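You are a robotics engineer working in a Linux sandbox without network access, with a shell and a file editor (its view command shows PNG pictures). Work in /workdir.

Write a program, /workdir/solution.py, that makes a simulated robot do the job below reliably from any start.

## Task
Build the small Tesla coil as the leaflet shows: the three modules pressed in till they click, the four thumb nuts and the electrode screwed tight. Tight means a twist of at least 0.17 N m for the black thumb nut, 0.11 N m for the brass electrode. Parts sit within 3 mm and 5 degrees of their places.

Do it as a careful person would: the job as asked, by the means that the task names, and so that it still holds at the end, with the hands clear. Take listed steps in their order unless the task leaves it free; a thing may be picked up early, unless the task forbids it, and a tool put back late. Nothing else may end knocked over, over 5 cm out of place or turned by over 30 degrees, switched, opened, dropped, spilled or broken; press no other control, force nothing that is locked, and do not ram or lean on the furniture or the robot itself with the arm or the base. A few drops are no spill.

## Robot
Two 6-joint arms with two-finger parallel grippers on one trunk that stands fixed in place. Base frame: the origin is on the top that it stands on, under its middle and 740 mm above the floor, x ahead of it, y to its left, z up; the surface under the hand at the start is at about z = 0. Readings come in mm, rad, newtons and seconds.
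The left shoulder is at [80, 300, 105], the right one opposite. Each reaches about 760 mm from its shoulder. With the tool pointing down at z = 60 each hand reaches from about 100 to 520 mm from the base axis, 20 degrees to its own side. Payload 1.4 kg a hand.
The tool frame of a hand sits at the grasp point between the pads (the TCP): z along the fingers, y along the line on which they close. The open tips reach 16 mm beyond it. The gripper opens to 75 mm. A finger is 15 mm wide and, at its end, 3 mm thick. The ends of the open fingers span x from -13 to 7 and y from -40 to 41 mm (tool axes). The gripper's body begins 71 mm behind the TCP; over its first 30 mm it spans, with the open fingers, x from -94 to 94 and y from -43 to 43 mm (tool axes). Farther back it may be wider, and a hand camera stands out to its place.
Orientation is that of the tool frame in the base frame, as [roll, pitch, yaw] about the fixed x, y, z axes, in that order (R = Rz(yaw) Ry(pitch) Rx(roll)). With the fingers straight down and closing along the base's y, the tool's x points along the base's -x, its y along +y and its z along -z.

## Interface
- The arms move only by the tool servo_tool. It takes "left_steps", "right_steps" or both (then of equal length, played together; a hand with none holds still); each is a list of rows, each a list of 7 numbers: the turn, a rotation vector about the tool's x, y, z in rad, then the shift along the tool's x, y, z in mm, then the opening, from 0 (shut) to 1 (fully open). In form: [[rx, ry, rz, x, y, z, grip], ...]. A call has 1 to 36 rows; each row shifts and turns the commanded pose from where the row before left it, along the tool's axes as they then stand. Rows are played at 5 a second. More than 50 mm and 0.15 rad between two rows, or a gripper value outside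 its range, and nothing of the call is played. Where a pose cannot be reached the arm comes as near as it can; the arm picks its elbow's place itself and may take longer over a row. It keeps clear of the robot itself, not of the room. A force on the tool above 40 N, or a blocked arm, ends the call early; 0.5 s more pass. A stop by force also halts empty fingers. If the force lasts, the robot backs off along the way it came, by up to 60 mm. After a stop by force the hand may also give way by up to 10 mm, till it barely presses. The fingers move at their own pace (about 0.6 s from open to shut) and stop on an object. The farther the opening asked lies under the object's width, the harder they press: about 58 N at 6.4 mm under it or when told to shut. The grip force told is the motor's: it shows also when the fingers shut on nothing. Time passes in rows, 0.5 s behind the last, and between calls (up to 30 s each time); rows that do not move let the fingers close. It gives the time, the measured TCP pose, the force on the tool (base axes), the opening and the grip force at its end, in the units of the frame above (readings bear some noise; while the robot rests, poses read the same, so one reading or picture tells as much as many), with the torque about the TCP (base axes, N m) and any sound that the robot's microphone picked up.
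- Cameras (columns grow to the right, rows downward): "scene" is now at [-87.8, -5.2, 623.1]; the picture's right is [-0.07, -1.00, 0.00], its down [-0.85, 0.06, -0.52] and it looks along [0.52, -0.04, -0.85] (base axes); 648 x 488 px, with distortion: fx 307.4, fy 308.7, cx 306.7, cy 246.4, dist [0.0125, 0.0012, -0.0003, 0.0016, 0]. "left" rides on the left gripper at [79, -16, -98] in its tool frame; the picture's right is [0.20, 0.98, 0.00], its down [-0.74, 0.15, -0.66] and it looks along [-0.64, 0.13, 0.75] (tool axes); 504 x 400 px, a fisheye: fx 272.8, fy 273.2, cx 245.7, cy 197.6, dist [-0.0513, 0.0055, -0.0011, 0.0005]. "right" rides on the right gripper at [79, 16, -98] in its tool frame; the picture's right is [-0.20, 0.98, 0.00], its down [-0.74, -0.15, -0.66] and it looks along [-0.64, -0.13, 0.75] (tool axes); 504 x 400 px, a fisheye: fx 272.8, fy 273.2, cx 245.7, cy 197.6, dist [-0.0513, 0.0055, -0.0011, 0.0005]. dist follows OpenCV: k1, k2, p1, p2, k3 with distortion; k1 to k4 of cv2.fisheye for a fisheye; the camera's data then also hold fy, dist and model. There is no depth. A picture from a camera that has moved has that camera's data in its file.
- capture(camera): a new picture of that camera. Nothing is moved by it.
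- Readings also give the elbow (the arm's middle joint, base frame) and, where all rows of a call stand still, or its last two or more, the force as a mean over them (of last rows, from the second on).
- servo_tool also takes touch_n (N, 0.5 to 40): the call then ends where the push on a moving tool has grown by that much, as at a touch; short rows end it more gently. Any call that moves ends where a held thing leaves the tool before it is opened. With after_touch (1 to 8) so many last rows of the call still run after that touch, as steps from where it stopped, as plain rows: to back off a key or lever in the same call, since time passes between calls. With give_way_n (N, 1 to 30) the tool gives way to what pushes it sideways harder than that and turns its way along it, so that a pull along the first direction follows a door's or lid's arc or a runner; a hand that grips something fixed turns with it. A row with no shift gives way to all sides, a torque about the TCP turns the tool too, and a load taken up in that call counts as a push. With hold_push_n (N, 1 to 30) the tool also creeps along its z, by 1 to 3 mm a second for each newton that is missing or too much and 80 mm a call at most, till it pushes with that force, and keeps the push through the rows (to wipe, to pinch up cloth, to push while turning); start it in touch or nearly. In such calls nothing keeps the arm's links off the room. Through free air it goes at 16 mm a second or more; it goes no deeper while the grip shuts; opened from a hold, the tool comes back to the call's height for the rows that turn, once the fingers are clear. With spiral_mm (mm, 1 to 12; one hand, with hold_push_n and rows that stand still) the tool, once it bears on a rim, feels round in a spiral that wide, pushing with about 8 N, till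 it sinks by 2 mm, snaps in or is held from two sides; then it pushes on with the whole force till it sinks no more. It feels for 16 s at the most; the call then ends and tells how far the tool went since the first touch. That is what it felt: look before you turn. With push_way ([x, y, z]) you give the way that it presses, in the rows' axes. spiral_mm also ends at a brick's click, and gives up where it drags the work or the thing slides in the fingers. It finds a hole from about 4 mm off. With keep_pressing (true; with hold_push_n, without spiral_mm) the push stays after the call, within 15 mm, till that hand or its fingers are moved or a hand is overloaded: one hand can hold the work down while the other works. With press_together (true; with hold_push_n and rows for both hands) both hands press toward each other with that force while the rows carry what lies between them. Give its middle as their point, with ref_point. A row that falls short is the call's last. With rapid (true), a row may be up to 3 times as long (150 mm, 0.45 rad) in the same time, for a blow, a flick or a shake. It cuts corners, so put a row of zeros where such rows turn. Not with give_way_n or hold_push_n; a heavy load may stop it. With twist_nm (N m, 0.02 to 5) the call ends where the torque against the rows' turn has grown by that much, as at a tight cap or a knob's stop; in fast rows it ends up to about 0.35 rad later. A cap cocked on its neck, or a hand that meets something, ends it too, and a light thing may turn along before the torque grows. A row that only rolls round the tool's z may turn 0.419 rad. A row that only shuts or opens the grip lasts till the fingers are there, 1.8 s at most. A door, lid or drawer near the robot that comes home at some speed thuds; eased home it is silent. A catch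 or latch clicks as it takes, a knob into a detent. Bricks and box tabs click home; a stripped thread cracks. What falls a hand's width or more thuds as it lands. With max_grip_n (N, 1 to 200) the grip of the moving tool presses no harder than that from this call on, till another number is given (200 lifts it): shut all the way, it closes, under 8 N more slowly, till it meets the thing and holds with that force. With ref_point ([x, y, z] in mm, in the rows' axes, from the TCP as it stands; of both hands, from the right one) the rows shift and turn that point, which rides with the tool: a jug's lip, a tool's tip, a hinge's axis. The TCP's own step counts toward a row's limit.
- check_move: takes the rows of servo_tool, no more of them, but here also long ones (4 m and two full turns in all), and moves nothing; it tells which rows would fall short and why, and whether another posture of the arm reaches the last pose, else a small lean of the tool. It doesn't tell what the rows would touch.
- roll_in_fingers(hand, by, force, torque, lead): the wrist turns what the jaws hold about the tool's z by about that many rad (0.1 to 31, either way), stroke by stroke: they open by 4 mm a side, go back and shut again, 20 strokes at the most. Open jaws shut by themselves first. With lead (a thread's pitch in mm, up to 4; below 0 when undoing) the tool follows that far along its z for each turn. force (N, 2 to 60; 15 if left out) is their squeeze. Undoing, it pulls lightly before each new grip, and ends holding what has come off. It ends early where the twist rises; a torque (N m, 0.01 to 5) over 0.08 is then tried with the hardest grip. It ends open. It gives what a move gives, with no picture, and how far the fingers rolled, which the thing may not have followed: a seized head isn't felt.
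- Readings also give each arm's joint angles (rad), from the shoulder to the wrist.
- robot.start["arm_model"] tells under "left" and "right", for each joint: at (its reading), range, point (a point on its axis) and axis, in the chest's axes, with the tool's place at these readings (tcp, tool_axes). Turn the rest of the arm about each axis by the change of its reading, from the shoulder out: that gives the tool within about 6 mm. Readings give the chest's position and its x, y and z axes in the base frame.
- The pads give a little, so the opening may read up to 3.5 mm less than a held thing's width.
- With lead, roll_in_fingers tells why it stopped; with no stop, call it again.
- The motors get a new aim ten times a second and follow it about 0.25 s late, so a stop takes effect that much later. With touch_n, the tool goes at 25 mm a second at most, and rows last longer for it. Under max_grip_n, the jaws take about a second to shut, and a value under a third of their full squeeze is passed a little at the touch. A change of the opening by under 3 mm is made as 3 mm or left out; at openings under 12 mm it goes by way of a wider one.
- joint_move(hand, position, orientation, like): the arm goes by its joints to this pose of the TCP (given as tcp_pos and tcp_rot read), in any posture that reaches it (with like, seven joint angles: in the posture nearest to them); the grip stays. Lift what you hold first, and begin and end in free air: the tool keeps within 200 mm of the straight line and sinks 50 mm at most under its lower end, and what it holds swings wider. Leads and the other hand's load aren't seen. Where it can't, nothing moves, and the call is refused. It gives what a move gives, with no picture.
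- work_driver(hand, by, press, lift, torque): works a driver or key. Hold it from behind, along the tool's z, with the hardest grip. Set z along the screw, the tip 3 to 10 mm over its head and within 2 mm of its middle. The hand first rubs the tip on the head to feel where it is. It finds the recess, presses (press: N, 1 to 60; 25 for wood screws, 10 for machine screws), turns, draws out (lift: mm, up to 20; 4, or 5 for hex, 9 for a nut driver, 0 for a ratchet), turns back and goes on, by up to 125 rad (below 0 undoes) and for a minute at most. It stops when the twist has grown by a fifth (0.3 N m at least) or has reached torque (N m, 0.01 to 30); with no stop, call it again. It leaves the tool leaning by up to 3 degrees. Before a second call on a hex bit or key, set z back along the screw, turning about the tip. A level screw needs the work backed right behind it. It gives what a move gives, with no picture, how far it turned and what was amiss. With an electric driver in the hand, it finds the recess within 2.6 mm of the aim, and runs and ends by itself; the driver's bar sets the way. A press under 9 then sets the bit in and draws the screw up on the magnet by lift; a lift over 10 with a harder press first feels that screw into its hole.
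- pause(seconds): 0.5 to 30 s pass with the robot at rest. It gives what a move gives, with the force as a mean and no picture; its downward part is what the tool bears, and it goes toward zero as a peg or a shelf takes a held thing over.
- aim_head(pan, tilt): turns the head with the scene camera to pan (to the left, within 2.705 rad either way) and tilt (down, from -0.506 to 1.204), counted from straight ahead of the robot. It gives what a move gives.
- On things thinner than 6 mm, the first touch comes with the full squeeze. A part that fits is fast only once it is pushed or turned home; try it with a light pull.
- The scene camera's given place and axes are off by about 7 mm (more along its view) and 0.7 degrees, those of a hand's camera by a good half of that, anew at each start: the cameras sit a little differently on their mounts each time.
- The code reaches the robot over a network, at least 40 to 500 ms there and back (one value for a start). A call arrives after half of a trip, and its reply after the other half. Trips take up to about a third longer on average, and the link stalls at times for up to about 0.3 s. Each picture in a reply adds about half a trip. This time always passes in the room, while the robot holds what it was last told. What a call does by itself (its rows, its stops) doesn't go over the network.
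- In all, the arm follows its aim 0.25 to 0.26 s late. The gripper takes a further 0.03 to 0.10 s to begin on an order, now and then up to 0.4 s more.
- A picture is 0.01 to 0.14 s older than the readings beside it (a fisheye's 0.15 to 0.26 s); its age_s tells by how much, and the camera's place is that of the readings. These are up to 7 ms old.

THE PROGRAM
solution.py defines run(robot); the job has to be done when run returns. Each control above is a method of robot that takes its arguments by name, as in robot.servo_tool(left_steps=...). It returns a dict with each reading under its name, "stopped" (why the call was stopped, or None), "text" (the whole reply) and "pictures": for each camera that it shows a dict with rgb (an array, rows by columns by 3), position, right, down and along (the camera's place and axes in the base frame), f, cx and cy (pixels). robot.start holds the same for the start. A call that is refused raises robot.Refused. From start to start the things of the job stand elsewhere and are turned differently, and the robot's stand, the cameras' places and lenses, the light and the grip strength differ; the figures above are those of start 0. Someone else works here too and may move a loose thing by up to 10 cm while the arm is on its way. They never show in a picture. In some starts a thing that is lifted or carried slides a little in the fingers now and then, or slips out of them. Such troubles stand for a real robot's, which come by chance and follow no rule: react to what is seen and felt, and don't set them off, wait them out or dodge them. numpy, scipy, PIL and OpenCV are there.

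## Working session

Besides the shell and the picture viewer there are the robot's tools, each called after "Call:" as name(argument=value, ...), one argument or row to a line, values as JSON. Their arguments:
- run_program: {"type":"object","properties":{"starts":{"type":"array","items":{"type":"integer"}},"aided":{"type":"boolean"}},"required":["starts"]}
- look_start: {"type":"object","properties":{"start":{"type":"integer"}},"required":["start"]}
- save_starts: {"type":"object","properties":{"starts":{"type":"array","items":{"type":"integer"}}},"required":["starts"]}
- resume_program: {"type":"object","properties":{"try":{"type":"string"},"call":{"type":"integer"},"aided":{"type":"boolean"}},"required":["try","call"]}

Start 0 reads:
time_s: 0.0
left_tcp_pos: [398.6, 297.6, 131.9]
left_tcp_rot: [-3.138, 0.003, -3.137]
left_force: [0.1, -1.2, 0.4]
left_moment: [-0.01, -0.02, -0.02]
left_width: 74.9
left_grasp_force: 0.1
left_joint angles: [0.005, 0.435, 0.0, 1.267, 1.436, 1.567, 0.009]
left_elbow: [191.0, 299.0, 344.7]
right_tcp_pos: [398.6, -297.6, 131.1]
right_tcp_rot: [3.136, 0.003, 3.14]
right_force: [0.1, -0.7, 0.2]
right_moment: [0.01, -0.03, 0.0]
right_width: 74.9
right_grasp_force: 0.1
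right_joint angles: [0.003, 0.433, 0.0, 1.271, 1.433, 1.566, 0.005]
right_elbow: [191.2, -299.0, 345.1]
chest position: [0.1, 0.1, 105.1]
chest axes: [[1.0, 0.0, 0.0], [0.0, 1.0, 0.0], [0.0, 0.0, 1.0]]
head pan, tilt: [-0.072, 1.025]
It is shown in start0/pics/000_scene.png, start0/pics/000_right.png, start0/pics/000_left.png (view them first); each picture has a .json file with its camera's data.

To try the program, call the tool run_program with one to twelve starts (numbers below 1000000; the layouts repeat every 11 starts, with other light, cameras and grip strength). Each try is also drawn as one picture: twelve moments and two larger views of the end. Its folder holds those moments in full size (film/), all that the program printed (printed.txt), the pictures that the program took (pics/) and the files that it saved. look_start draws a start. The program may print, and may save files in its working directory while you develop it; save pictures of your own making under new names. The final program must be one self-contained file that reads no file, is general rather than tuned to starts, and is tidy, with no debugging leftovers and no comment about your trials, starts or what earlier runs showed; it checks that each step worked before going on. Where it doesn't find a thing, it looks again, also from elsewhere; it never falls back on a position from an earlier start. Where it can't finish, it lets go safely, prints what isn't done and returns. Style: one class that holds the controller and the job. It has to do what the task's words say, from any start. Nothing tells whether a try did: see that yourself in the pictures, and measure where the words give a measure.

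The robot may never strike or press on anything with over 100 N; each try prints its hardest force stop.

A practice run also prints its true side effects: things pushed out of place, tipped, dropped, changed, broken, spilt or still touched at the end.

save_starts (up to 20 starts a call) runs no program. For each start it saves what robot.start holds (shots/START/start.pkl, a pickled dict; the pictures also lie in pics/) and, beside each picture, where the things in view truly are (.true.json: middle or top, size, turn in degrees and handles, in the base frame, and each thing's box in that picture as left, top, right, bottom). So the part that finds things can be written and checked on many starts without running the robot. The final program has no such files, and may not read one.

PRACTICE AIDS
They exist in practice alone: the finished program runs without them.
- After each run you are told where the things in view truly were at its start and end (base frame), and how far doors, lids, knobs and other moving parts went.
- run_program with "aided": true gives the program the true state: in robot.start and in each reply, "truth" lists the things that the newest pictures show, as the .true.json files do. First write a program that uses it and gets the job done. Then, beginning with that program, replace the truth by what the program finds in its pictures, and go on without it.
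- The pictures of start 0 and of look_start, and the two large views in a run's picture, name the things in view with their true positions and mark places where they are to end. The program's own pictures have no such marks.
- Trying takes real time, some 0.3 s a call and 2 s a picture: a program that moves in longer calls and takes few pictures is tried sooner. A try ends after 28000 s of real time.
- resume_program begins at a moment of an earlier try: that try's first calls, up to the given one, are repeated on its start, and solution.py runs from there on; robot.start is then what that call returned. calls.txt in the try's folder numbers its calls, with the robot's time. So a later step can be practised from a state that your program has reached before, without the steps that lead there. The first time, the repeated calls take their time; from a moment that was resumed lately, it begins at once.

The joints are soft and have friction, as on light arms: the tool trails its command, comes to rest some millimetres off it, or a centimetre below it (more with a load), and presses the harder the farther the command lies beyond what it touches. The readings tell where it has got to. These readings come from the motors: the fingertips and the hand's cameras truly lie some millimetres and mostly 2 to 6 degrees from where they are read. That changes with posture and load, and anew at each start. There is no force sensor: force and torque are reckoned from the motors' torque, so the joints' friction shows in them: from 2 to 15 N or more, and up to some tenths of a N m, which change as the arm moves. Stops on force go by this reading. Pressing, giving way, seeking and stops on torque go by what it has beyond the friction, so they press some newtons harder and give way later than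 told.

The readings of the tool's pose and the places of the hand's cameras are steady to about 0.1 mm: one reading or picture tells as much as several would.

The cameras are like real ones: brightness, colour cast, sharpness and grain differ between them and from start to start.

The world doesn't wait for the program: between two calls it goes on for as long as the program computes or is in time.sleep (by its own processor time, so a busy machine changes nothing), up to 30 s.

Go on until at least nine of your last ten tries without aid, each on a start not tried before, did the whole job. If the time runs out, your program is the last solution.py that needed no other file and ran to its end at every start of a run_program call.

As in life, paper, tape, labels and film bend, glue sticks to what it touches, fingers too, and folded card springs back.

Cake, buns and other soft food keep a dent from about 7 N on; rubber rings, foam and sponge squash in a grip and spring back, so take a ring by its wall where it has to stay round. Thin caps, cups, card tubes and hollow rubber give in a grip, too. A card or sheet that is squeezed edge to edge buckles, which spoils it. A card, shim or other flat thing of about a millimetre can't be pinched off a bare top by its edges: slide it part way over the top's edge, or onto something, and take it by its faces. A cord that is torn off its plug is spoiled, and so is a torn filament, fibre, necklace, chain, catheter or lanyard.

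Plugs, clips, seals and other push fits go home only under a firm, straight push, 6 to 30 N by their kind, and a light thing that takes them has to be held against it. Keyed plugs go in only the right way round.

```bash
cd /workdir; ls -laR . | head -100; nproc; free -g; python3 -c "import cv2, numpy, scipy; print(cv2.__version__, numpy.__version__, scipy.__version__)"
```

```text
.:
total 16
drwxr-xr-x  4 agent agent 4096 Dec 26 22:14 .
drwxr-xr-x 22 root  root  4096 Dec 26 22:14 ..
drwxr-xr-x  2 agent agent 4096 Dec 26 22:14 pics
drwxr-xr-x  3 agent agent 4096 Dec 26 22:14 start0

./pics:
total 8
drwxr-xr-x 2 agent agent 4096 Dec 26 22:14 .
drwxr-xr-x 4 agent agent 4096 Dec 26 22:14 ..

./start0:
total 12
drwxr-xr-x 3 agent agent 4096 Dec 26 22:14 .
drwxr-xr-x 4 agent agent 4096 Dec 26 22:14 ..
drwxr-xr-x 2 agent agent 4096 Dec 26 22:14 pics

./start0/pics:
total 932
drwxr-xr-x 2 agent agent   4096 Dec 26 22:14 .
drwxr-xr-x 3 agent agent   4096 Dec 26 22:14 ..
-rw-r--r-- 1 agent agent    273 Jan  1  1970 000_left.json
-rw-r--r-- 1 agent agent 267051 Jan  1  1970 000_left.png
-rw-r--r-- 1 agent agent    272 Jan  1  1970 000_right.json
-rw-r--r-- 1 agent agent 250515 Jan  1  1970 000_right.png
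-rw-r--r-- 1 agent agent    273 Jan  1  1970 000_scene.json
-rw-r--r-- 1 agent agent 406783 Jan  1  1970 000_scene.png
2
               total        used        free      shared  buff/cache   available
Mem:               3           0           3           0           0           3
Swap:              0           0           0
4.12.0 2.3.5 1.16.1
```

View /workdir/start0/pics/000_scene.png

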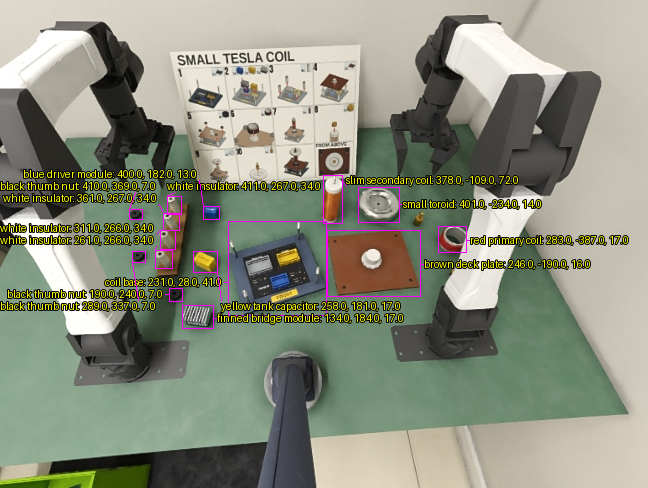

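View /workdir/start0/pics/000_right.png

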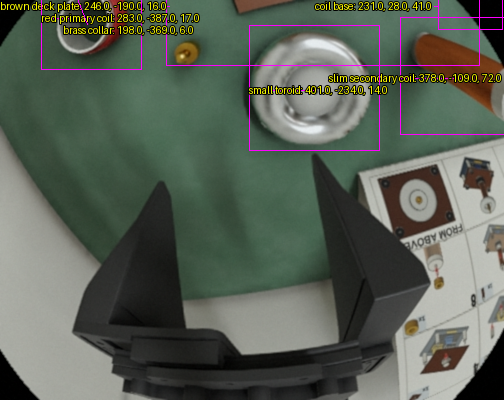

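View /workdir/start0/pics/000_left.png

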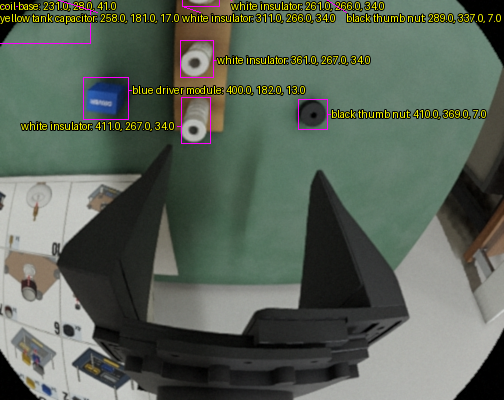

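Call:
save_starts(
  starts=[0,1,2,3,4,5,6,7,8,9,10],
)

```text
shots/0: start.pkl, pics/000_scene.true.json, pics/000_right.true.json, pics/000_left.true.json
shots/1: start.pkl, pics/000_scene.true.json, pics/000_right.true.json, pics/000_left.true.json
shots/2: start.pkl, pics/000_scene.true.json, pics/000_right.true.json, pics/000_left.true.json
shots/3: start.pkl, pics/000_scene.true.json, pics/000_right.true.json, pics/000_left.true.json
shots/4: start.pkl, pics/000_scene.true.json, pics/000_right.true.json, pics/000_left.true.json
shots/5: start.pkl, pics/000_scene.true.json, pics/000_right.true.json, pics/000_left.true.json
shots/6: start.pkl, pics/000_scene.true.json, pics/000_right.true.json, pics/000_left.true.json
shots/7: start.pkl, pics/000_scene.true.json, pics/000_right.true.json, pics/000_left.true.json
shots/8: start.pkl, pics/000_scene.true.json, pics/000_right.true.json, pics/000_left.true.json
shots/9: start.pkl, pics/000_scene.true.json, pics/000_right.true.json, pics/000_left.true.json
shots/10: start.pkl, pics/000_scene.true.json, pics/000_right.true.json, pics/000_left.true.json
```

```bash
cd /workdir; cat start0/pics/*.json; ls -R shots | head -40
```

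```text
{"position": [319.6, 280.3, 230.0], "right": [-0.2077, 0.9782, -0.0057], "down": [0.7363, 0.1602, 0.6574], "along": [0.6439, 0.1323, -0.7535], "f": 272.8, "cx": 245.7, "cy": 197.6, "fy": 273.2, "dist": [-0.0513, 0.0055, -0.0011, 0.0005], "model": "fisheye", "age_s": 0.162}{"position": [319.6, -281.9, 227.6], "right": [0.2053, 0.9787, 0.003], "down": [0.7363, -0.1564, 0.6584], "along": [0.6448, -0.133, -0.7527], "f": 272.8, "cx": 245.7, "cy": 197.6, "fy": 273.2, "dist": [-0.0513, 0.0055, -0.0011, 0.0005], "model": "fisheye", "age_s": 0.202}{"position": [-87.8, -5.2, 623.1], "right": [-0.0709, -0.9975, 0.0], "down": [-0.8524, 0.0606, -0.5194], "along": [0.5181, -0.0368, -0.8545], "f": 307.4, "cx": 306.7, "cy": 246.4, "fy": 308.7, "dist": [0.0125, 0.0012, -0.0003, 0.0016, 0], "model": "radial", "age_s": 0.074}shots:
0
1
10
2
3
4
5
6
7
8
9

shots/0:
pics
start.pkl

shots/0/pics:
000_left.json
000_left.png
000_left.true.json
000_right.json
000_right.png
000_right.true.json
000_scene.json
000_scene.png
000_scene.true.json

shots/1:
pics
start.pkl

shots/1/pics:
000_left.json
000_left.png
000_left.true.json
000_right.json
000_right.png
000_right.true.json
000_scene.json
```

```bash
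cd /workdir; cat shots/0/pics/000_scene.true.json; echo; python3 -c "
import pickle
d=pickle.load(open('shots/0/start.pkl','rb'))
for k,v in d.items():
    if k=='pictures':
        for c,p in v.items():
            print(c,{a:(b.shape if hasattr(b,'shape') else b) for a,b in p.items()})
    else: print(k,repr(v))
"
```

```text
{"time_s": 0.0, "things": [{"name": "coil base", "centre": [231.0, 28.0, 41.0], "size": [180.0, 150.0, 81.0], "yaw": -75.0, "tilt": 0, "foot_top_z": [0.0, 81.0], "box": [228, 221, 326, 315]}, {"name": "white insulator", "centre": [261.0, 266.0, 34.0], "size": [18.0, 18.0, 48.0], "yaw": -89.0, "tilt": 0, "foot_top_z": [10.0, 58.0], "box": [155, 250, 172, 268]}, {"name": "white insulator", "centre": [311.0, 266.0, 34.0], "size": [18.0, 18.0, 48.0], "yaw": -89.0, "tilt": 0, "foot_top_z": [10.0, 58.0], "box": [160, 230, 175, 249]}, {"name": "white insulator", "centre": [361.0, 267.0, 34.0], "size": [18.0, 18.0, 48.0], "yaw": -89.0, "tilt": 0, "foot_top_z": [10.0, 58.0], "box": [163, 213, 179, 230]}, {"name": "white insulator", "centre": [411.0, 267.0, 34.0], "size": [18.0, 18.0, 48.0], "yaw": -89.0, "tilt": 0, "foot_top_z": [10.0, 58.0], "box": [167, 196, 181, 214]}, {"name": "brown deck plate", "centre": [246.0, -190.0, 16.0], "size": [180.0, 150.0, 31.0], "yaw": -87.0, "tilt": 0, "foot_top_z": [0.0, 31.0], "box": [327, 230, 420, 296]}, {"name": "red primary coil", "centre": [283.0, -387.0, 17.0], "size": [57.0, 57.0, 34.0], "yaw": -95.0, "tilt": 0, "foot_top_z": [0.0, 34.0], "box": [438, 226, 466, 252]}, {"name": "slim secondary coil", "centre": [378.0, -109.0, 72.0], "size": [38.0, 38.0, 144.0], "yaw": -95.0, "tilt": 0, "foot_top_z": [0.0, 144.0], "box": [323, 175, 342, 223]}, {"name": "brass collar", "centre": [198.0, -369.0, 6.0], "size": [22.0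, 22.0, 12.0], "yaw": -61.0, "tilt": 0, "foot_top_z": [0.0, 12.0]}, {"name": "small toroid", "centre": [401.0, -234.0, 14.0], "size": [104.0, 104.0, 28.0], "yaw": -86.0, "tilt": 0, "foot_top_z": [0.0, 28.0], "box": [358, 187, 399, 222]}, {"name": "finned bridge module", "centre": [134.0, 184.0, 17.0], "size": [46.0, 30.0, 34.0], "yaw": -102.0, "tilt": 0, "foot_top_z": [0.0, 34.0], "box": [182, 305, 213, 328]}, {"name": "yellow tank capacitor", "centre": [258.0, 181.0, 17.0], "size": [40.0, 22.0, 34.0], "yaw": -120.0, "tilt": 0, "foot_top_z": [0.0, 34.0], "box": [193, 251, 217, 272]}, {"name": "blue driver module", "centre": [400.0, 182.0, 13.0], "size": [30.0, 20.0, 26.0], "yaw": -101.0, "tilt": 0, "foot_top_z": [0.0, 26.0], "box": [203, 206, 219, 219]}, {"name": "black thumb nut", "centre": [410.0, 369.0, 7.0], "size": [25.0, 25.0, 13.0], "yaw": -144.0, "tilt": 0, "foot_top_z": [0.0, 13.0], "box": [129, 209, 142, 219]}, {"name": "black thumb nut", "centre": [190.0, 240.0, 7.0], "size": [25.0, 25.0, 13.0], "yaw": 148.0, "tilt": 0, "foot_top_z": [0.0, 13.0], "box": [169, 288, 182, 301]}, {"name": "black thumb nut", "centre": [289.0, 337.0, 7.0], "size": [25.0, 25.0, 13.0], "yaw": -163.0, "tilt": 0, "foot_top_z": [0.0, 13.0], "box": [132, 251, 145, 262]}]}
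stopped None
text 'time_s: 0.0\nleft_tcp_pos: [398.6, 297.6, 131.9]\nleft_tcp_rot: [-3.138, 0.003, -3.137]\nleft_force: [0.1, -1.2, 0.4]\nleft_moment: [-0.01, -0.02, -0.02]\nleft_width: 74.9\nleft_grasp_force: 0.1\nleft_joint angles: [0.005, 0.435, 0.0, 1.267, 1.436, 1.567, 0.009]\nleft_elbow: [191.0, 299.0, 344.7]\nright_tcp_pos: [398.6, -297.6, 131.1]\nright_tcp_rot: [3.136, 0.003, 3.14]\nright_force: [0.1, -0.7, 0.2]\nright_moment: [0.01, -0.03, 0.0]\nright_width: 74.9\nright_grasp_force: 0.1\nright_joint angles: [0.003, 0.433, 0.0, 1.271, 1.433, 1.566, 0.005]\nright_elbow: [191.2, -299.0, 345.1]\nchest position: [0.1, 0.1, 105.1]\nchest axes: [[1.0, 0.0, 0.0], [0.0, 1.0, 0.0], [0.0, 0.0, 1.0]]\nhead pan, tilt: [-0.072, 1.025]'
time_s 0.0
left_tcp_pos [398.6, 297.6, 131.9]
left_tcp_rot [-3.138, 0.003, -3.137]
left_force [0.1, -1.2, 0.4]
left_moment [-0.01, -0.02, -0.02]
left_width 74.9
left_grasp_force 0.1
left_joint angles [0.005, 0.435, 0.0, 1.267, 1.436, 1.567, 0.009]
left_elbow [191.0, 299.0, 344.7]
right_tcp_pos [398.6, -297.6, 131.1]
right_tcp_rot [3.136, 0.003, 3.14]
right_force [0.1, -0.7, 0.2]
right_moment [0.01, -0.03, 0.0]
right_width 74.9
right_grasp_force 0.1
right_joint angles [0.003, 0.433, 0.0, 1.271, 1.433, 1.566, 0.005]
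right_elbow [191.2, -299.0, 345.1]
chest position [0.1, 0.1, 105.1]
chest axes [[1.0, 0.0, 0.0], [0.0, 1.0, 0.0], [0.0, 0.0, 1.0]]
head pan, tilt [-0.072, 1.025]
scene {'position': (3,), 'right': (3,), 'down': (3,), 'along': (3,), 'f': 307.4, 'cx': 306.7, 'cy': 246.4, 'fy': 308.7, 'dist': (5,), 'model': 'radial', 'age_s': 0.074, 'rgb': (488, 648, 3)}
right {'position': (3,), 'right': (3,), 'down': (3,), 'along': (3,), 'f': 272.8, 'cx': 245.7, 'cy': 197.6, 'fy': 273.2, 'dist': (4,), 'model': 'fisheye', 'age_s': 0.202, 'rgb': (400, 504, 3)}
left {'position': (3,), 'right': (3,), 'down': (3,), 'along': (3,), 'f': 272.8, 'cx': 245.7, 'cy': 197.6, 'fy': 273.2, 'dist': (4,), 'model': 'fisheye', 'age_s': 0.162, 'rgb': (400, 504, 3)}
arm_model {'left': {'at': [0.00454, 0.43389, 0.0, 1.26693, 1.4371, 1.56748, 0.0096], 'range': [[-2.58309, 3.01942], [-1.53589, 2.05949], [0.0, 0.0], [0.03491, 3.05433], [-1.53589, 1.53589], [0.03491, 3.10669], [-2.05949, 2.05949]], 'point': [[60.0, 300.0, -40.9], [80.0, 299.9, 0.0], [80.0, 299.9, 0.0], [191.0, 299.4, 239.6], [441.7, 298.3, 267.3], [481.5, 298.1, 193.4], [442.1, 298.2, 158.0]], 'axis': [[0.0, 0.0, -1.0], [0.0045, 1.0, 0.0], [0.0, 0.0, 0.0], [0.0045, 1.0, 0.0], [0.0045, 1.0, 0.0], [1.0, -0.0045, 0.0037], [-0.0037, 0.0033, 1.0]], 'slides': [False, False, False, False, False, False, False], 'tcp': [398.6, 297.5, 26.8], 'tool_axes': [[-1.0, -0.0051, -0.0036], [-0.0051, 1.0, -0.0033], [0.0037, -0.0033, -1.0]]}, 'right': {'at': [0.00384, 0.43337, 0.0, 1.27112, 1.43292, 1.56626, 0.00559], 'range': [[-2.58309, 3.01942], [-1.53589, 2.05949], [0.0, 0.0], [0.03491, 3.05433], [-1.53589, 1.53589], [0.03491, 3.10669], [-2.05949, 2.05949]], 'point': [[60.0, -300.0, -40.9], [80.0, -299.9, 0.0], [80.0, -299.9, 0.0], [190.8, -299.5, 239.6], [441.7, -298.5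, 266.4], [481.5, -298.4, 192.6], [442.1, -298.4, 157.1]], 'axis': [[0.0, 0.0, 1.0], [-0.0038, 1.0, 0.0], [0.0, 0.0, 0.0], [-0.0038, 1.0, 0.0], [-0.0038, 1.0, 0.0], [-1.0, -0.0038, -0.0041], [0.0041, 0.0045, -1.0]], 'slides': [False, False, False, False, False, False, False], 'tcp': [398.6, -297.7, 26.0], 'tool_axes': [[-1.0, 0.0019, -0.0041], [0.0019, 1.0, 0.0045], [0.0041, 0.0045, -1.0]]}}
```

```bash
cd /workdir; mkdir -p v; python3 -c "
import cv2
im=cv2.imread('shots/0/pics/000_scene.png')
cv2.imwrite('v/a.png',cv2.resize(im[35:190,160:370],None,fx=6,fy=6,interpolation=cv2.INTER_CUBIC))
cv2.imwrite('v/b.png',cv2.resize(im[165:345,110:480],None,fx=4,fy=4,interpolation=cv2.INTER_CUBIC))
"
```

```text
(no output)
```

View /workdir/v/a.png

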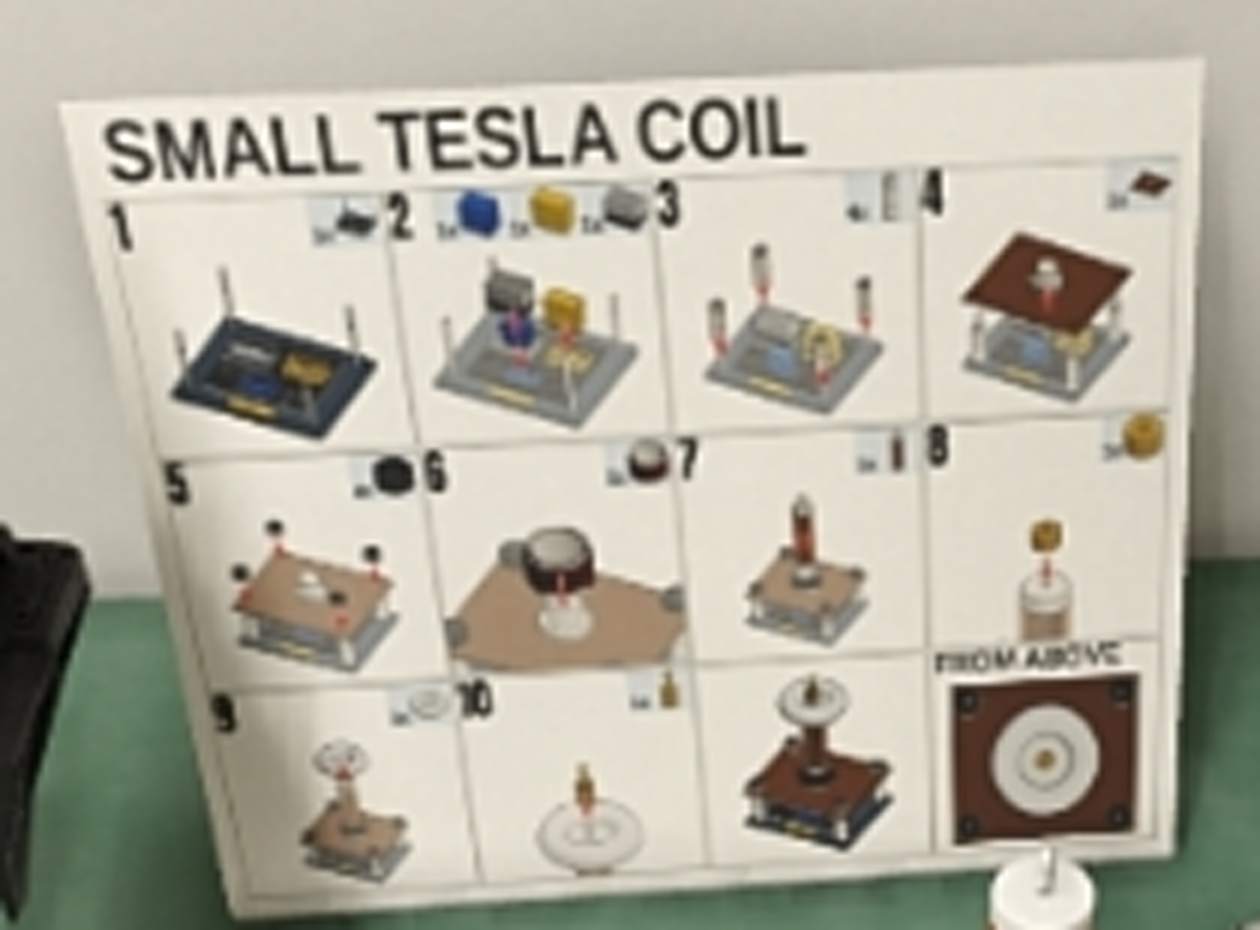

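View /workdir/v/b.png

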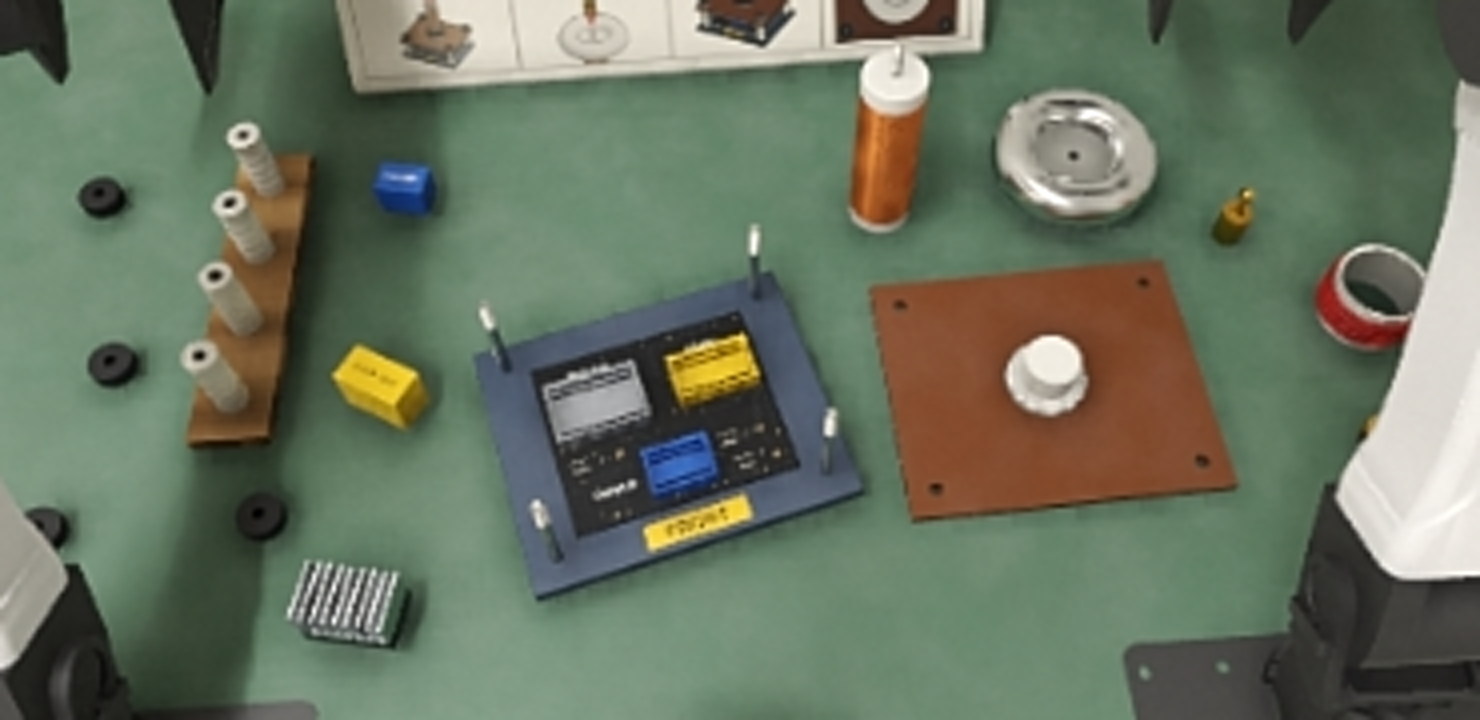

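```bash
cd /workdir; python3 -c "
import cv2, numpy as np
ims=[cv2.imread(f'shots/{i}/pics/000_scene.png') for i in range(11)]
ims.append(ims[0]*0)
cv2.imwrite('v/a.png',np.vstack([np.hstack(ims[0:3]),np.hstack(ims[3:6])]))
cv2.imwrite('v/b.png',np.vstack([np.hstack(ims[6:9]),np.hstack(ims[9:12])]))
import json
for i in range(11):
    th={}
    for c in ['scene','left','right']:
        for t in json.load(open(f'shots/{i}/pics/000_{c}.true.json'))['things']:
            th[(t['name'],tuple(t['centre']))]=t
    print('---',i, json.load(open(f'shots/{i}/pics/000_scene.json')))
    for k in sorted(th): 
        t=th[k]; print('  ',t['name'],t['centre'],t['size'],t['yaw'],t['foot_top_z'], [x for x in t if x not in ('name','centre','size','yaw','tilt','foot_top_z','box')])
"
```

```text
--- 0 {'position': [-87.8, -5.2, 623.1], 'right': [-0.0709, -0.9975, 0.0], 'down': [-0.8524, 0.0606, -0.5194], 'along': [0.5181, -0.0368, -0.8545], 'f': 307.4, 'cx': 306.7, 'cy': 246.4, 'fy': 308.7, 'dist': [0.0125, 0.0012, -0.0003, 0.0016, 0], 'model': 'radial', 'age_s': 0.074}
   black thumb nut [190.0, 240.0, 7.0] [25.0, 25.0, 13.0] 148.0 [0.0, 13.0] []
   black thumb nut [289.0, 337.0, 7.0] [25.0, 25.0, 13.0] -163.0 [0.0, 13.0] []
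   black thumb nut [410.0, 369.0, 7.0] [25.0, 25.0, 13.0] -144.0 [0.0, 13.0] []
   blue driver module [400.0, 182.0, 13.0] [30.0, 20.0, 26.0] -101.0 [0.0, 26.0] []
   brass collar [198.0, -369.0, 6.0] [22.0, 22.0, 12.0] -61.0 [0.0, 12.0] []
   brown deck plate [246.0, -190.0, 16.0] [180.0, 150.0, 31.0] -87.0 [0.0, 31.0] []
   coil base [231.0, 28.0, 41.0] [180.0, 150.0, 81.0] -75.0 [0.0, 81.0] []
   finned bridge module [134.0, 184.0, 17.0] [46.0, 30.0, 34.0] -102.0 [0.0, 34.0] []
   red primary coil [283.0, -387.0, 17.0] [57.0, 57.0, 34.0] -95.0 [0.0, 34.0] []
   slim secondary coil [378.0, -109.0, 72.0] [38.0, 38.0, 144.0] -95.0 [0.0, 144.0] []
   small toroid [401.0, -234.0, 14.0] [104.0, 104.0, 28.0] -86.0 [0.0, 28.0] []
   white insulator [261.0, 266.0, 34.0] [18.0, 18.0, 48.0] -89.0 [10.0, 58.0] []
   white insulator [311.0, 266.0, 34.0] [18.0, 18.0, 48.0] -89.0 [10.0, 58.0] []
   white insulator [361.0, 267.0, 34.0] [18.0, 18.0, 48.0] -89.0 [10.0, 58.0] []
   white insulator [411.0, 267.0, 34.0] [18.0, 18.0, 48.0] -89.0 [10.0, 58.0] []
   yellow tank capacitor [258.0, 181.0, 17.0] [40.0, 22.0, 34.0] -120.0 [0.0, 34.0] []
--- 1 {'position': [-94.1, -29.4, 622.8], 'right': [-0.4071, -0.9134, 0.0], 'down': [-0.782, 0.3485, -0.5167], 'along': [0.472, -0.2103, -0.8562], 'f': 266.6, 'cx': 306.7, 'cy': 246.4, 'fy': 267.7, 'dist': [0.0125, 0.0012, -0.0003, 0.0016, 0], 'model': 'radial', 'age_s': 0.036}
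   black thumb nut [331.0, 161.0, 7.0] [25.0, 25.0, 13.0] -175.0 [0.0, 13.0] []
   black thumb nut [374.0, 111.0, 7.0] [25.0, 25.0, 13.0] -162.0 [0.0, 13.0] []
   black thumb nut [376.0, 184.0, 7.0] [25.0, 25.0, 13.0] 172.0 [0.0, 13.0] []
   blue driver module [312.0, -24.0, 13.0] [30.0, 20.0, 26.0] -78.0 [0.0, 26.0] []
   brass collar [139.0, -490.0, 6.0] [22.0, 22.0, 12.0] -106.0 [0.0, 12.0] []
   brown deck plate [260.0, -390.0, 16.0] [180.0, 150.0, 31.0] -90.0 [0.0, 31.0] []
   coil base [253.0, -181.0, 41.0] [180.0, 150.0, 81.0] -91.0 [0.0, 81.0] []
   finned bridge module [101.0, -78.0, 17.0] [46.0, 30.0, 34.0] -71.0 [0.0, 34.0] []
   red primary coil [304.0, -563.0, 17.0] [57.0, 57.0, 34.0] -62.0 [0.0, 34.0] []
   slim secondary coil [420.0, -213.0, 72.0] [38.0, 38.0, 144.0] -111.0 [0.0, 144.0] []
   small toroid [465.0, -326.0, 14.0] [104.0, 104.0, 28.0] -53.0 [0.0, 28.0] []
   white insulator [257.0, 40.0, 34.0] [18.0, 18.0, 48.0] -85.0 [10.0, 58.0] []
   white insulator [307.0, 44.0, 34.0] [18.0, 18.0, 48.0] -85.0 [10.0, 58.0] []
   white insulator [357.0, 49.0, 34.0] [18.0, 18.0, 48.0] -85.0 [10.0, 58.0] []
   white insulator [407.0, 54.0, 34.0] [18.0, 18.0, 48.0] -85.0 [10.0, 58.0] []
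   yellow tank capacitor [260.0, -41.0, 17.0] [40.0, 22.0, 34.0] -108.0 [0.0, 34.0] []
--- 2 {'position': [-88.4, -18.0, 624.6], 'right': [-0.2429, -0.9701, 0.0], 'down': [-0.8184, 0.2049, -0.5369], 'along': [0.5208, -0.1304, -0.8437], 'f': 262.0, 'cx': 306.7, 'cy': 246.4, 'fy': 263.1, 'dist': [0.0125, 0.0012, -0.0003, 0.0016, 0], 'model': 'radial', 'age_s': 0.028}
   black thumb nut [153.0, 200.0, 7.0] [25.0, 25.0, 13.0] 150.0 [0.0, 13.0] []
   black thumb nut [277.0, 219.0, 7.0] [25.0, 25.0, 13.0] -177.0 [0.0, 13.0] []
   black thumb nut [371.0, 214.0, 7.0] [25.0, 25.0, 13.0] 168.0 [0.0, 13.0] []
   black thumb nut [392.0, 279.0, 7.0] [25.0, 25.0, 13.0] 172.0 [0.0, 13.0] []
   blue driver module [346.0, 85.0, 13.0] [30.0, 20.0, 26.0] -94.0 [0.0, 26.0] []
   brown deck plate [221.0, -293.0, 16.0] [180.0, 150.0, 31.0] -85.0 [0.0, 31.0] []
   coil base [299.0, -69.0, 41.0] [180.0, 150.0, 81.0] -103.0 [0.0, 81.0] []
   finned bridge module [136.0, 82.0, 17.0] [46.0, 30.0, 34.0] -104.0 [0.0, 34.0] []
   red primary coil [297.0, -443.0, 17.0] [57.0, 57.0, 34.0] -106.0 [0.0, 34.0] []
   slim secondary coil [464.0, -183.0, 72.0] [38.0, 38.0, 144.0] -60.0 [0.0, 144.0] []
   small toroid [417.0, -325.0, 14.0] [104.0, 104.0, 28.0] -68.0 [0.0, 28.0] []
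   white insulator [215.0, 145.0, 34.0] [18.0, 18.0, 48.0] -84.0 [10.0, 58.0] []
   white insulator [264.0, 150.0, 34.0] [18.0, 18.0, 48.0] -84.0 [10.0, 58.0] []
   white insulator [314.0, 155.0, 34.0] [18.0, 18.0, 48.0] -84.0 [10.0, 58.0] []
   white insulator [364.0, 160.0, 34.0] [18.0, 18.0, 48.0] -84.0 [10.0, 58.0] []
   yellow tank capacitor [216.0, 80.0, 17.0] [40.0, 22.0, 34.0] -69.0 [0.0, 34.0] []
--- 3 {'position': [-95.7, -27.4, 620.6], 'right': [-0.3919, -0.92, 0.0], 'down': [-0.8023, 0.3417, -0.4895], 'along': [0.4503, -0.1918, -0.872], 'f': 323.3, 'cx': 306.7, 'cy': 246.4, 'fy': 324.6, 'dist': [0.0125, 0.0012, -0.0003, 0.0016, 0], 'model': 'radial', 'age_s': 0.042}
   black thumb nut [313.0, 137.0, 7.0] [25.0, 25.0, 13.0] 148.0 [0.0, 13.0] []
   black thumb nut [337.0, 52.0, 7.0] [25.0, 25.0, 13.0] -173.0 [0.0, 13.0] []
   black thumb nut [374.0, 160.0, 7.0] [25.0, 25.0, 13.0] 147.0 [0.0, 13.0] []
   blue driver module [294.0, -36.0, 13.0] [30.0, 20.0, 26.0] -56.0 [0.0, 26.0] []
   brass collar [131.0, -540.0, 6.0] [22.0, 22.0, 12.0] -105.0 [0.0, 12.0] []
   brown deck plate [226.0, -389.0, 16.0] [180.0, 150.0, 31.0] -81.0 [0.0, 31.0] []
   coil base [309.0, -176.0, 41.0] [180.0, 150.0, 81.0] -86.0 [0.0, 81.0] []
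   finned bridge module [119.0, -97.0, 17.0] [46.0, 30.0, 34.0] -67.0 [0.0, 34.0] []
   red primary coil [272.0, -572.0, 17.0] [57.0, 57.0, 34.0] -92.0 [0.0, 34.0] []
   slim secondary coil [393.0, -325.0, 72.0] [38.0, 38.0, 144.0] -97.0 [0.0, 144.0] []
   small toroid [509.0, -378.0, 14.0] [104.0, 104.0, 28.0] -98.0 [0.0, 28.0] []
   white insulator [129.0, 58.0, 34.0] [18.0, 18.0, 48.0] -95.0 [10.0, 58.0] []
   white insulator [179.0, 54.0, 34.0] [18.0, 18.0, 48.0] -95.0 [10.0, 58.0] []
   white insulator [229.0, 49.0, 34.0] [18.0, 18.0, 48.0] -95.0 [10.0, 58.0] []
   white insulator [279.0, 45.0, 34.0] [18.0, 18.0, 48.0] -95.0 [10.0, 58.0] []
   yellow tank capacitor [187.0, -16.0, 17.0] [40.0, 22.0, 34.0] -90.0 [0.0, 34.0] []
--- 4 {'position': [-92.3, -21.5, 621.8], 'right': [-0.3019, -0.9533, 0.0], 'down': [-0.8234, 0.2608, -0.504], 'along': [0.4805, -0.1522, -0.8637], 'f': 263.9, 'cx': 306.7, 'cy': 246.4, 'fy': 265.0, 'dist': [0.0125, 0.0012, -0.0003, 0.0016, 0], 'model': 'radial', 'age_s': 0.026}
   black thumb nut [251.0, 176.0, 7.0] [25.0, 25.0, 13.0] -178.0 [0.0, 13.0] []
   black thumb nut [358.0, 158.0, 7.0] [25.0, 25.0, 13.0] 165.0 [0.0, 13.0] []
   black thumb nut [402.0, 77.0, 7.0] [25.0, 25.0, 13.0] -151.0 [0.0, 13.0] []
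   blue driver module [401.0, -129.0, 13.0] [30.0, 20.0, 26.0] -54.0 [0.0, 26.0] []
   brass collar [213.0, -517.0, 6.0] [22.0, 22.0, 12.0] -88.0 [0.0, 12.0] []
   brown deck plate [222.0, -375.0, 16.0] [180.0, 150.0, 31.0] -84.0 [0.0, 31.0] []
   coil base [278.0, -162.0, 41.0] [180.0, 150.0, 81.0] -83.0 [0.0, 81.0] []
   finned bridge module [139.0, -45.0, 17.0] [46.0, 30.0, 34.0] -67.0 [0.0, 34.0] []
   red primary coil [289.0, -544.0, 17.0] [57.0, 57.0, 34.0] -122.0 [0.0, 34.0] []
   slim secondary coil [408.0, -209.0, 72.0] [38.0, 38.0, 144.0] -97.0 [0.0, 144.0] []
   small toroid [474.0, -383.0, 14.0] [104.0, 104.0, 28.0] -114.0 [0.0, 28.0] []
   white insulator [179.0, 67.0, 34.0] [18.0, 18.0, 48.0] -85.0 [10.0, 58.0] []
   white insulator [229.0, 71.0, 34.0] [18.0, 18.0, 48.0] -85.0 [10.0, 58.0] []
   white insulator [279.0, 75.0, 34.0] [18.0, 18.0, 48.0] -85.0 [10.0, 58.0] []
   white insulator [329.0, 80.0, 34.0] [18.0, 18.0, 48.0] -85.0 [10.0, 58.0] []
   yellow tank capacitor [262.0, 6.0, 17.0] [40.0, 22.0, 34.0] -85.0 [0.0, 34.0] []
--- 5 {'position': [-88.6, -6.3, 622.4], 'right': [-0.0888, -0.9961, 0.0], 'down': [-0.8564, 0.0763, -0.5107], 'along': [0.5086, -0.0453, -0.8598], 'f': 297.1, 'cx': 306.7, 'cy': 246.4, 'fy': 298.3, 'dist': [0.0125, 0.0012, -0.0003, 0.0016, 0], 'model': 'radial', 'age_s': 0.032}
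   black thumb nut [224.0, 285.0, 7.0] [25.0, 25.0, 13.0] -170.0 [0.0, 13.0] []
   black thumb nut [301.0, 258.0, 7.0] [25.0, 25.0, 13.0] 149.0 [0.0, 13.0] []
   black thumb nut [373.0, 260.0, 7.0] [25.0, 25.0, 13.0] -155.0 [0.0, 13.0] []
   blue driver module [243.0, 87.0, 13.0] [30.0, 20.0, 26.0] -84.0 [0.0, 26.0] []
   brass collar [336.0, -370.0, 6.0] [22.0, 22.0, 12.0] -95.0 [0.0, 12.0] []
   brown deck plate [217.0, -300.0, 16.0] [180.0, 150.0, 31.0] -87.0 [0.0, 31.0] []
   coil base [268.0, -83.0, 41.0] [180.0, 150.0, 81.0] -82.0 [0.0, 81.0] []
   finned bridge module [127.0, 47.0, 17.0] [46.0, 30.0, 34.0] -114.0 [0.0, 34.0] []
   red primary coil [408.0, -359.0, 17.0] [57.0, 57.0, 34.0] -118.0 [0.0, 34.0] []
   slim secondary coil [413.0, -164.0, 72.0] [38.0, 38.0, 144.0] -114.0 [0.0, 144.0] []
   small toroid [511.0, -228.0, 14.0] [104.0, 104.0, 28.0] -88.0 [0.0, 28.0] []
   white insulator [163.0, 182.0, 34.0] [18.0, 18.0, 48.0] -98.0 [10.0, 58.0] []
   white insulator [213.0, 175.0, 34.0] [18.0, 18.0, 48.0] -98.0 [10.0, 58.0] []
   white insulator [262.0, 168.0, 34.0] [18.0, 18.0, 48.0] -98.0 [10.0, 58.0] []
   white insulator [312.0, 161.0, 34.0] [18.0, 18.0, 48.0] -98.0 [10.0, 58.0] []
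   yellow tank capacitor [296.0, 73.0, 17.0] [40.0, 22.0, 34.0] -79.0 [0.0, 34.0] []
--- 6 {'position': [-90.3, -14.6, 622.0], 'right': [-0.2041, -0.9789, 0.0], 'down': [-0.8447, 0.1761, -0.5054], 'along': [0.4948, -0.1032, -0.8629], 'f': 270.4, 'cx': 306.7, 'cy': 246.4, 'fy': 271.5, 'dist': [0.0125, 0.0012, -0.0003, 0.0016, 0], 'model': 'radial', 'age_s': 0.029}
   black thumb nut [131.0, 84.0, 7.0] [25.0, 25.0, 13.0] -159.0 [0.0, 13.0] []
   black thumb nut [262.0, 196.0, 7.0] [25.0, 25.0, 13.0] -176.0 [0.0, 13.0] []
   black thumb nut [328.0, 132.0, 7.0] [25.0, 25.0, 13.0] 170.0 [0.0, 13.0] []
   blue driver module [329.0, -12.0, 13.0] [30.0, 20.0, 26.0] -99.0 [0.0, 26.0] []
   brass collar [185.0, -544.0, 6.0] [22.0, 22.0, 12.0] -96.0 [0.0, 12.0] []
   brown deck plate [231.0, -398.0, 16.0] [180.0, 150.0, 31.0] -96.0 [0.0, 31.0] []
   coil base [272.0, -192.0, 41.0] [180.0, 150.0, 81.0] -91.0 [0.0, 81.0] []
   finned bridge module [223.0, -57.0, 17.0] [46.0, 30.0, 34.0] -109.0 [0.0, 34.0] []
   red primary coil [383.0, -525.0, 17.0] [57.0, 57.0, 34.0] -123.0 [0.0, 34.0] []
   slim secondary coil [386.0, -198.0, 72.0] [38.0, 38.0, 144.0] -83.0 [0.0, 144.0] []
   small toroid [501.0, -382.0, 14.0] [104.0, 104.0, 28.0] -109.0 [0.0, 28.0] []
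   white insulator [228.0, 75.0, 34.0] [18.0, 18.0, 48.0] -100.0 [10.0, 58.0] []
   white insulator [277.0, 67.0, 34.0] [18.0, 18.0, 48.0] -100.0 [10.0, 58.0] []
   white insulator [326.0, 58.0, 34.0] [18.0, 18.0, 48.0] -100.0 [10.0, 58.0] []
   white insulator [375.0, 49.0, 34.0] [18.0, 18.0, 48.0] -100.0 [10.0, 58.0] []
   yellow tank capacitor [288.0, -41.0, 17.0] [40.0, 22.0, 34.0] -87.0 [0.0, 34.0] []
--- 7 {'position': [-81.0, 18.6, 633.3], 'right': [0.2291, -0.9734, 0.0], 'down': [-0.7575, -0.1783, -0.628], 'along': [0.6113, 0.1439, -0.7782], 'f': 255.4, 'cx': 306.7, 'cy': 246.4, 'fy': 256.4, 'dist': [0.0125, 0.0012, -0.0003, 0.0016, 0], 'model': 'radial', 'age_s': 0.07}
   black thumb nut [258.0, 438.0, 7.0] [25.0, 25.0, 13.0] -151.0 [0.0, 13.0] []
   black thumb nut [340.0, 439.0, 7.0] [25.0, 25.0, 13.0] 159.0 [0.0, 13.0] []
   black thumb nut [401.0, 417.0, 7.0] [25.0, 25.0, 13.0] 150.0 [0.0, 13.0] []
   blue driver module [405.0, 142.0, 13.0] [30.0, 20.0, 26.0] -93.0 [0.0, 26.0] []
   brass collar [290.0, -224.0, 6.0] [22.0, 22.0, 12.0] -111.0 [0.0, 12.0] []
   brass electrode [353.0, -185.0, 22.0] [18.0, 18.0, 44.0] 157.0 [0.0, 45.0] []
   brown deck plate [201.0, -96.0, 16.0] [180.0, 150.0, 31.0] -83.0 [0.0, 31.0] []
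   coil base [267.0, 125.0, 41.0] [180.0, 150.0, 81.0] -100.0 [0.0, 81.0] []
   finned bridge module [145.0, 245.0, 17.0] [46.0, 30.0, 34.0] -93.0 [0.0, 34.0] []
   red primary coil [395.0, -256.0, 17.0] [57.0, 57.0, 34.0] -91.0 [0.0, 34.0] []
   slim secondary coil [461.0, 73.0, 72.0] [38.0, 38.0, 144.0] -93.0 [0.0, 144.0] []
   small toroid [431.0, -71.0, 14.0] [104.0, 104.0, 28.0] -119.0 [0.0, 28.0] []
   white insulator [232.0, 368.0, 34.0] [18.0, 18.0, 48.0] -91.0 [10.0, 58.0] []
   white insulator [282.0, 367.0, 34.0] [18.0, 18.0, 48.0] -91.0 [10.0, 58.0] []
   white insulator [332.0, 366.0, 34.0] [18.0, 18.0, 48.0] -91.0 [10.0, 58.0] []
   yellow tank capacitor [222.0, 304.0, 17.0] [40.0, 22.0, 34.0] -108.0 [0.0, 34.0] []
--- 8 {'position': [-94.4, -30.6, 623.2], 'right': [-0.4231, -0.9061, 0.0], 'down': [-0.7735, 0.3613, -0.5207], 'along': [0.4718, -0.2203, -0.8537], 'f': 322.3, 'cx': 306.7, 'cy': 246.4, 'fy': 323.6, 'dist': [0.0125, 0.0012, -0.0003, 0.0016, 0], 'model': 'radial', 'age_s': 0.042}
   black thumb nut [174.0, 50.0, 7.0] [25.0, 25.0, 13.0] 164.0 [0.0, 13.0] []
   black thumb nut [291.0, 191.0, 7.0] [25.0, 25.0, 13.0] -161.0 [0.0, 13.0] []
   black thumb nut [321.0, 137.0, 7.0] [25.0, 25.0, 13.0] 170.0 [0.0, 13.0] []
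   blue driver module [273.0, -18.0, 13.0] [30.0, 20.0, 26.0] -81.0 [0.0, 26.0] []
   brass collar [125.0, -499.0, 6.0] [22.0, 22.0, 12.0] -123.0 [0.0, 12.0] []
   brown deck plate [202.0, -373.0, 16.0] [180.0, 150.0, 31.0] -86.0 [0.0, 31.0] []
   coil base [242.0, -162.0, 41.0] [180.0, 150.0, 81.0] -96.0 [0.0, 81.0] []
   finned bridge module [127.0, -101.0, 17.0] [46.0, 30.0, 34.0] -90.0 [0.0, 34.0] []
   red primary coil [334.0, -463.0, 17.0] [57.0, 57.0, 34.0] -103.0 [0.0, 34.0] []
   slim secondary coil [400.0, -222.0, 72.0] [38.0, 38.0, 144.0] -104.0 [0.0, 144.0] []
   small toroid [482.0, -421.0, 14.0] [104.0, 104.0, 28.0] -60.0 [0.0, 28.0] []
   white insulator [253.0, 74.0, 34.0] [18.0, 18.0, 48.0] -99.0 [10.0, 58.0] []
   white insulator [302.0, 66.0, 34.0] [18.0, 18.0, 48.0] -99.0 [10.0, 58.0] []
   white insulator [352.0, 59.0, 34.0] [18.0, 18.0, 48.0] -99.0 [10.0, 58.0] []
   white insulator [401.0, 51.0, 34.0] [18.0, 18.0, 48.0] -99.0 [10.0, 58.0] []
   yellow tank capacitor [165.0, -17.0, 17.0] [40.0, 22.0, 34.0] -87.0 [0.0, 34.0] []
--- 9 {'position': [-89.4, -4.6, 621.4], 'right': [-0.0648, -0.9979, 0.0], 'down': [-0.8646, 0.0562, -0.4992], 'along': [0.4982, -0.0324, -0.8665], 'f': 266.1, 'cx': 306.7, 'cy': 246.4, 'fy': 267.2, 'dist': [0.0125, 0.0012, -0.0003, 0.0016, 0], 'model': 'radial', 'age_s': 0.127}
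   black thumb nut [256.0, 325.0, 7.0] [25.0, 25.0, 13.0] -157.0 [0.0, 13.0] []
   black thumb nut [299.0, 394.0, 7.0] [25.0, 25.0, 13.0] 168.0 [0.0, 13.0] []
   black thumb nut [315.0, 333.0, 7.0] [25.0, 25.0, 13.0] 177.0 [0.0, 13.0] []
   blue driver module [307.0, 187.0, 13.0] [30.0, 20.0, 26.0] -116.0 [0.0, 26.0] []
   brass collar [129.0, -248.0, 6.0] [22.0, 22.0, 12.0] -110.0 [0.0, 12.0] []
   brown deck plate [244.0, -196.0, 16.0] [180.0, 150.0, 31.0] -91.0 [0.0, 31.0] []
   coil base [231.0, 26.0, 41.0] [180.0, 150.0, 81.0] -77.0 [0.0, 81.0] []
   finned bridge module [211.0, 176.0, 17.0] [46.0, 30.0, 34.0] -82.0 [0.0, 34.0] []
   red primary coil [306.0, -369.0, 17.0] [57.0, 57.0, 34.0] -101.0 [0.0, 34.0] []
   slim secondary coil [407.0, -92.0, 72.0] [38.0, 38.0, 144.0] -92.0 [0.0, 144.0] []
   small toroid [463.0, -248.0, 14.0] [104.0, 104.0, 28.0] -91.0 [0.0, 28.0] []
   white insulator [209.0, 260.0, 34.0] [18.0, 18.0, 48.0] -90.0 [10.0, 58.0] []
   white insulator [259.0, 260.0, 34.0] [18.0, 18.0, 48.0] -90.0 [10.0, 58.0] []
   white insulator [309.0, 261.0, 34.0] [18.0, 18.0, 48.0] -90.0 [10.0, 58.0] []
   white insulator [359.0, 261.0, 34.0] [18.0, 18.0, 48.0] -90.0 [10.0, 58.0] []
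   yellow tank capacitor [410.0, 122.0, 17.0] [40.0, 22.0, 34.0] -79.0 [0.0, 34.0] []
--- 10 {'position': [-84.4, -7.3, 627.0], 'right': [-0.0959, -0.9954, 0.0], 'down': [-0.8223, 0.0792, -0.5635], 'along': [0.5609, -0.054, -0.8261], 'f': 279.9, 'cx': 306.7, 'cy': 246.4, 'fy': 281.0, 'dist': [0.0125, 0.0012, -0.0003, 0.0016, 0], 'model': 'radial', 'age_s': 0.085}
   black thumb nut [102.0, 158.0, 7.0] [25.0, 25.0, 13.0] 156.0 [0.0, 13.0] []
   black thumb nut [154.0, 230.0, 7.0] [25.0, 25.0, 13.0] 148.0 [0.0, 13.0] []
   black thumb nut [238.0, 286.0, 7.0] [25.0, 25.0, 13.0] -170.0 [0.0, 13.0] []
   black thumb nut [393.0, 249.0, 7.0] [25.0, 25.0, 13.0] -157.0 [0.0, 13.0] []
   blue driver module [387.0, 93.0, 13.0] [30.0, 20.0, 26.0] -58.0 [0.0, 26.0] []
   brown deck plate [257.0, -296.0, 16.0] [180.0, 150.0, 31.0] -92.0 [0.0, 31.0] []
   coil base [287.0, -67.0, 41.0] [180.0, 150.0, 81.0] -85.0 [0.0, 81.0] []
   finned bridge module [158.0, -17.0, 17.0] [46.0, 30.0, 34.0] -65.0 [0.0, 34.0] []
   red primary coil [322.0, -474.0, 17.0] [57.0, 57.0, 34.0] -104.0 [0.0, 34.0] []
   slim secondary coil [383.0, -232.0, 72.0] [38.0, 38.0, 144.0] -96.0 [0.0, 144.0] []
   small toroid [509.0, -309.0, 14.0] [104.0, 104.0, 28.0] -81.0 [0.0, 28.0] []
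   white insulator [203.0, 173.0, 34.0] [18.0, 18.0, 48.0] -96.0 [10.0, 58.0] []
   white insulator [252.0, 168.0, 34.0] [18.0, 18.0, 48.0] -96.0 [10.0, 58.0] []
   white insulator [302.0, 163.0, 34.0] [18.0, 18.0, 48.0] -96.0 [10.0, 58.0] []
   white insulator [352.0, 157.0, 34.0] [18.0, 18.0, 48.0] -96.0 [10.0, 58.0] []
   yellow tank capacitor [248.0, 82.0, 17.0] [40.0, 22.0, 34.0] -92.0 [0.0, 34.0] []
```

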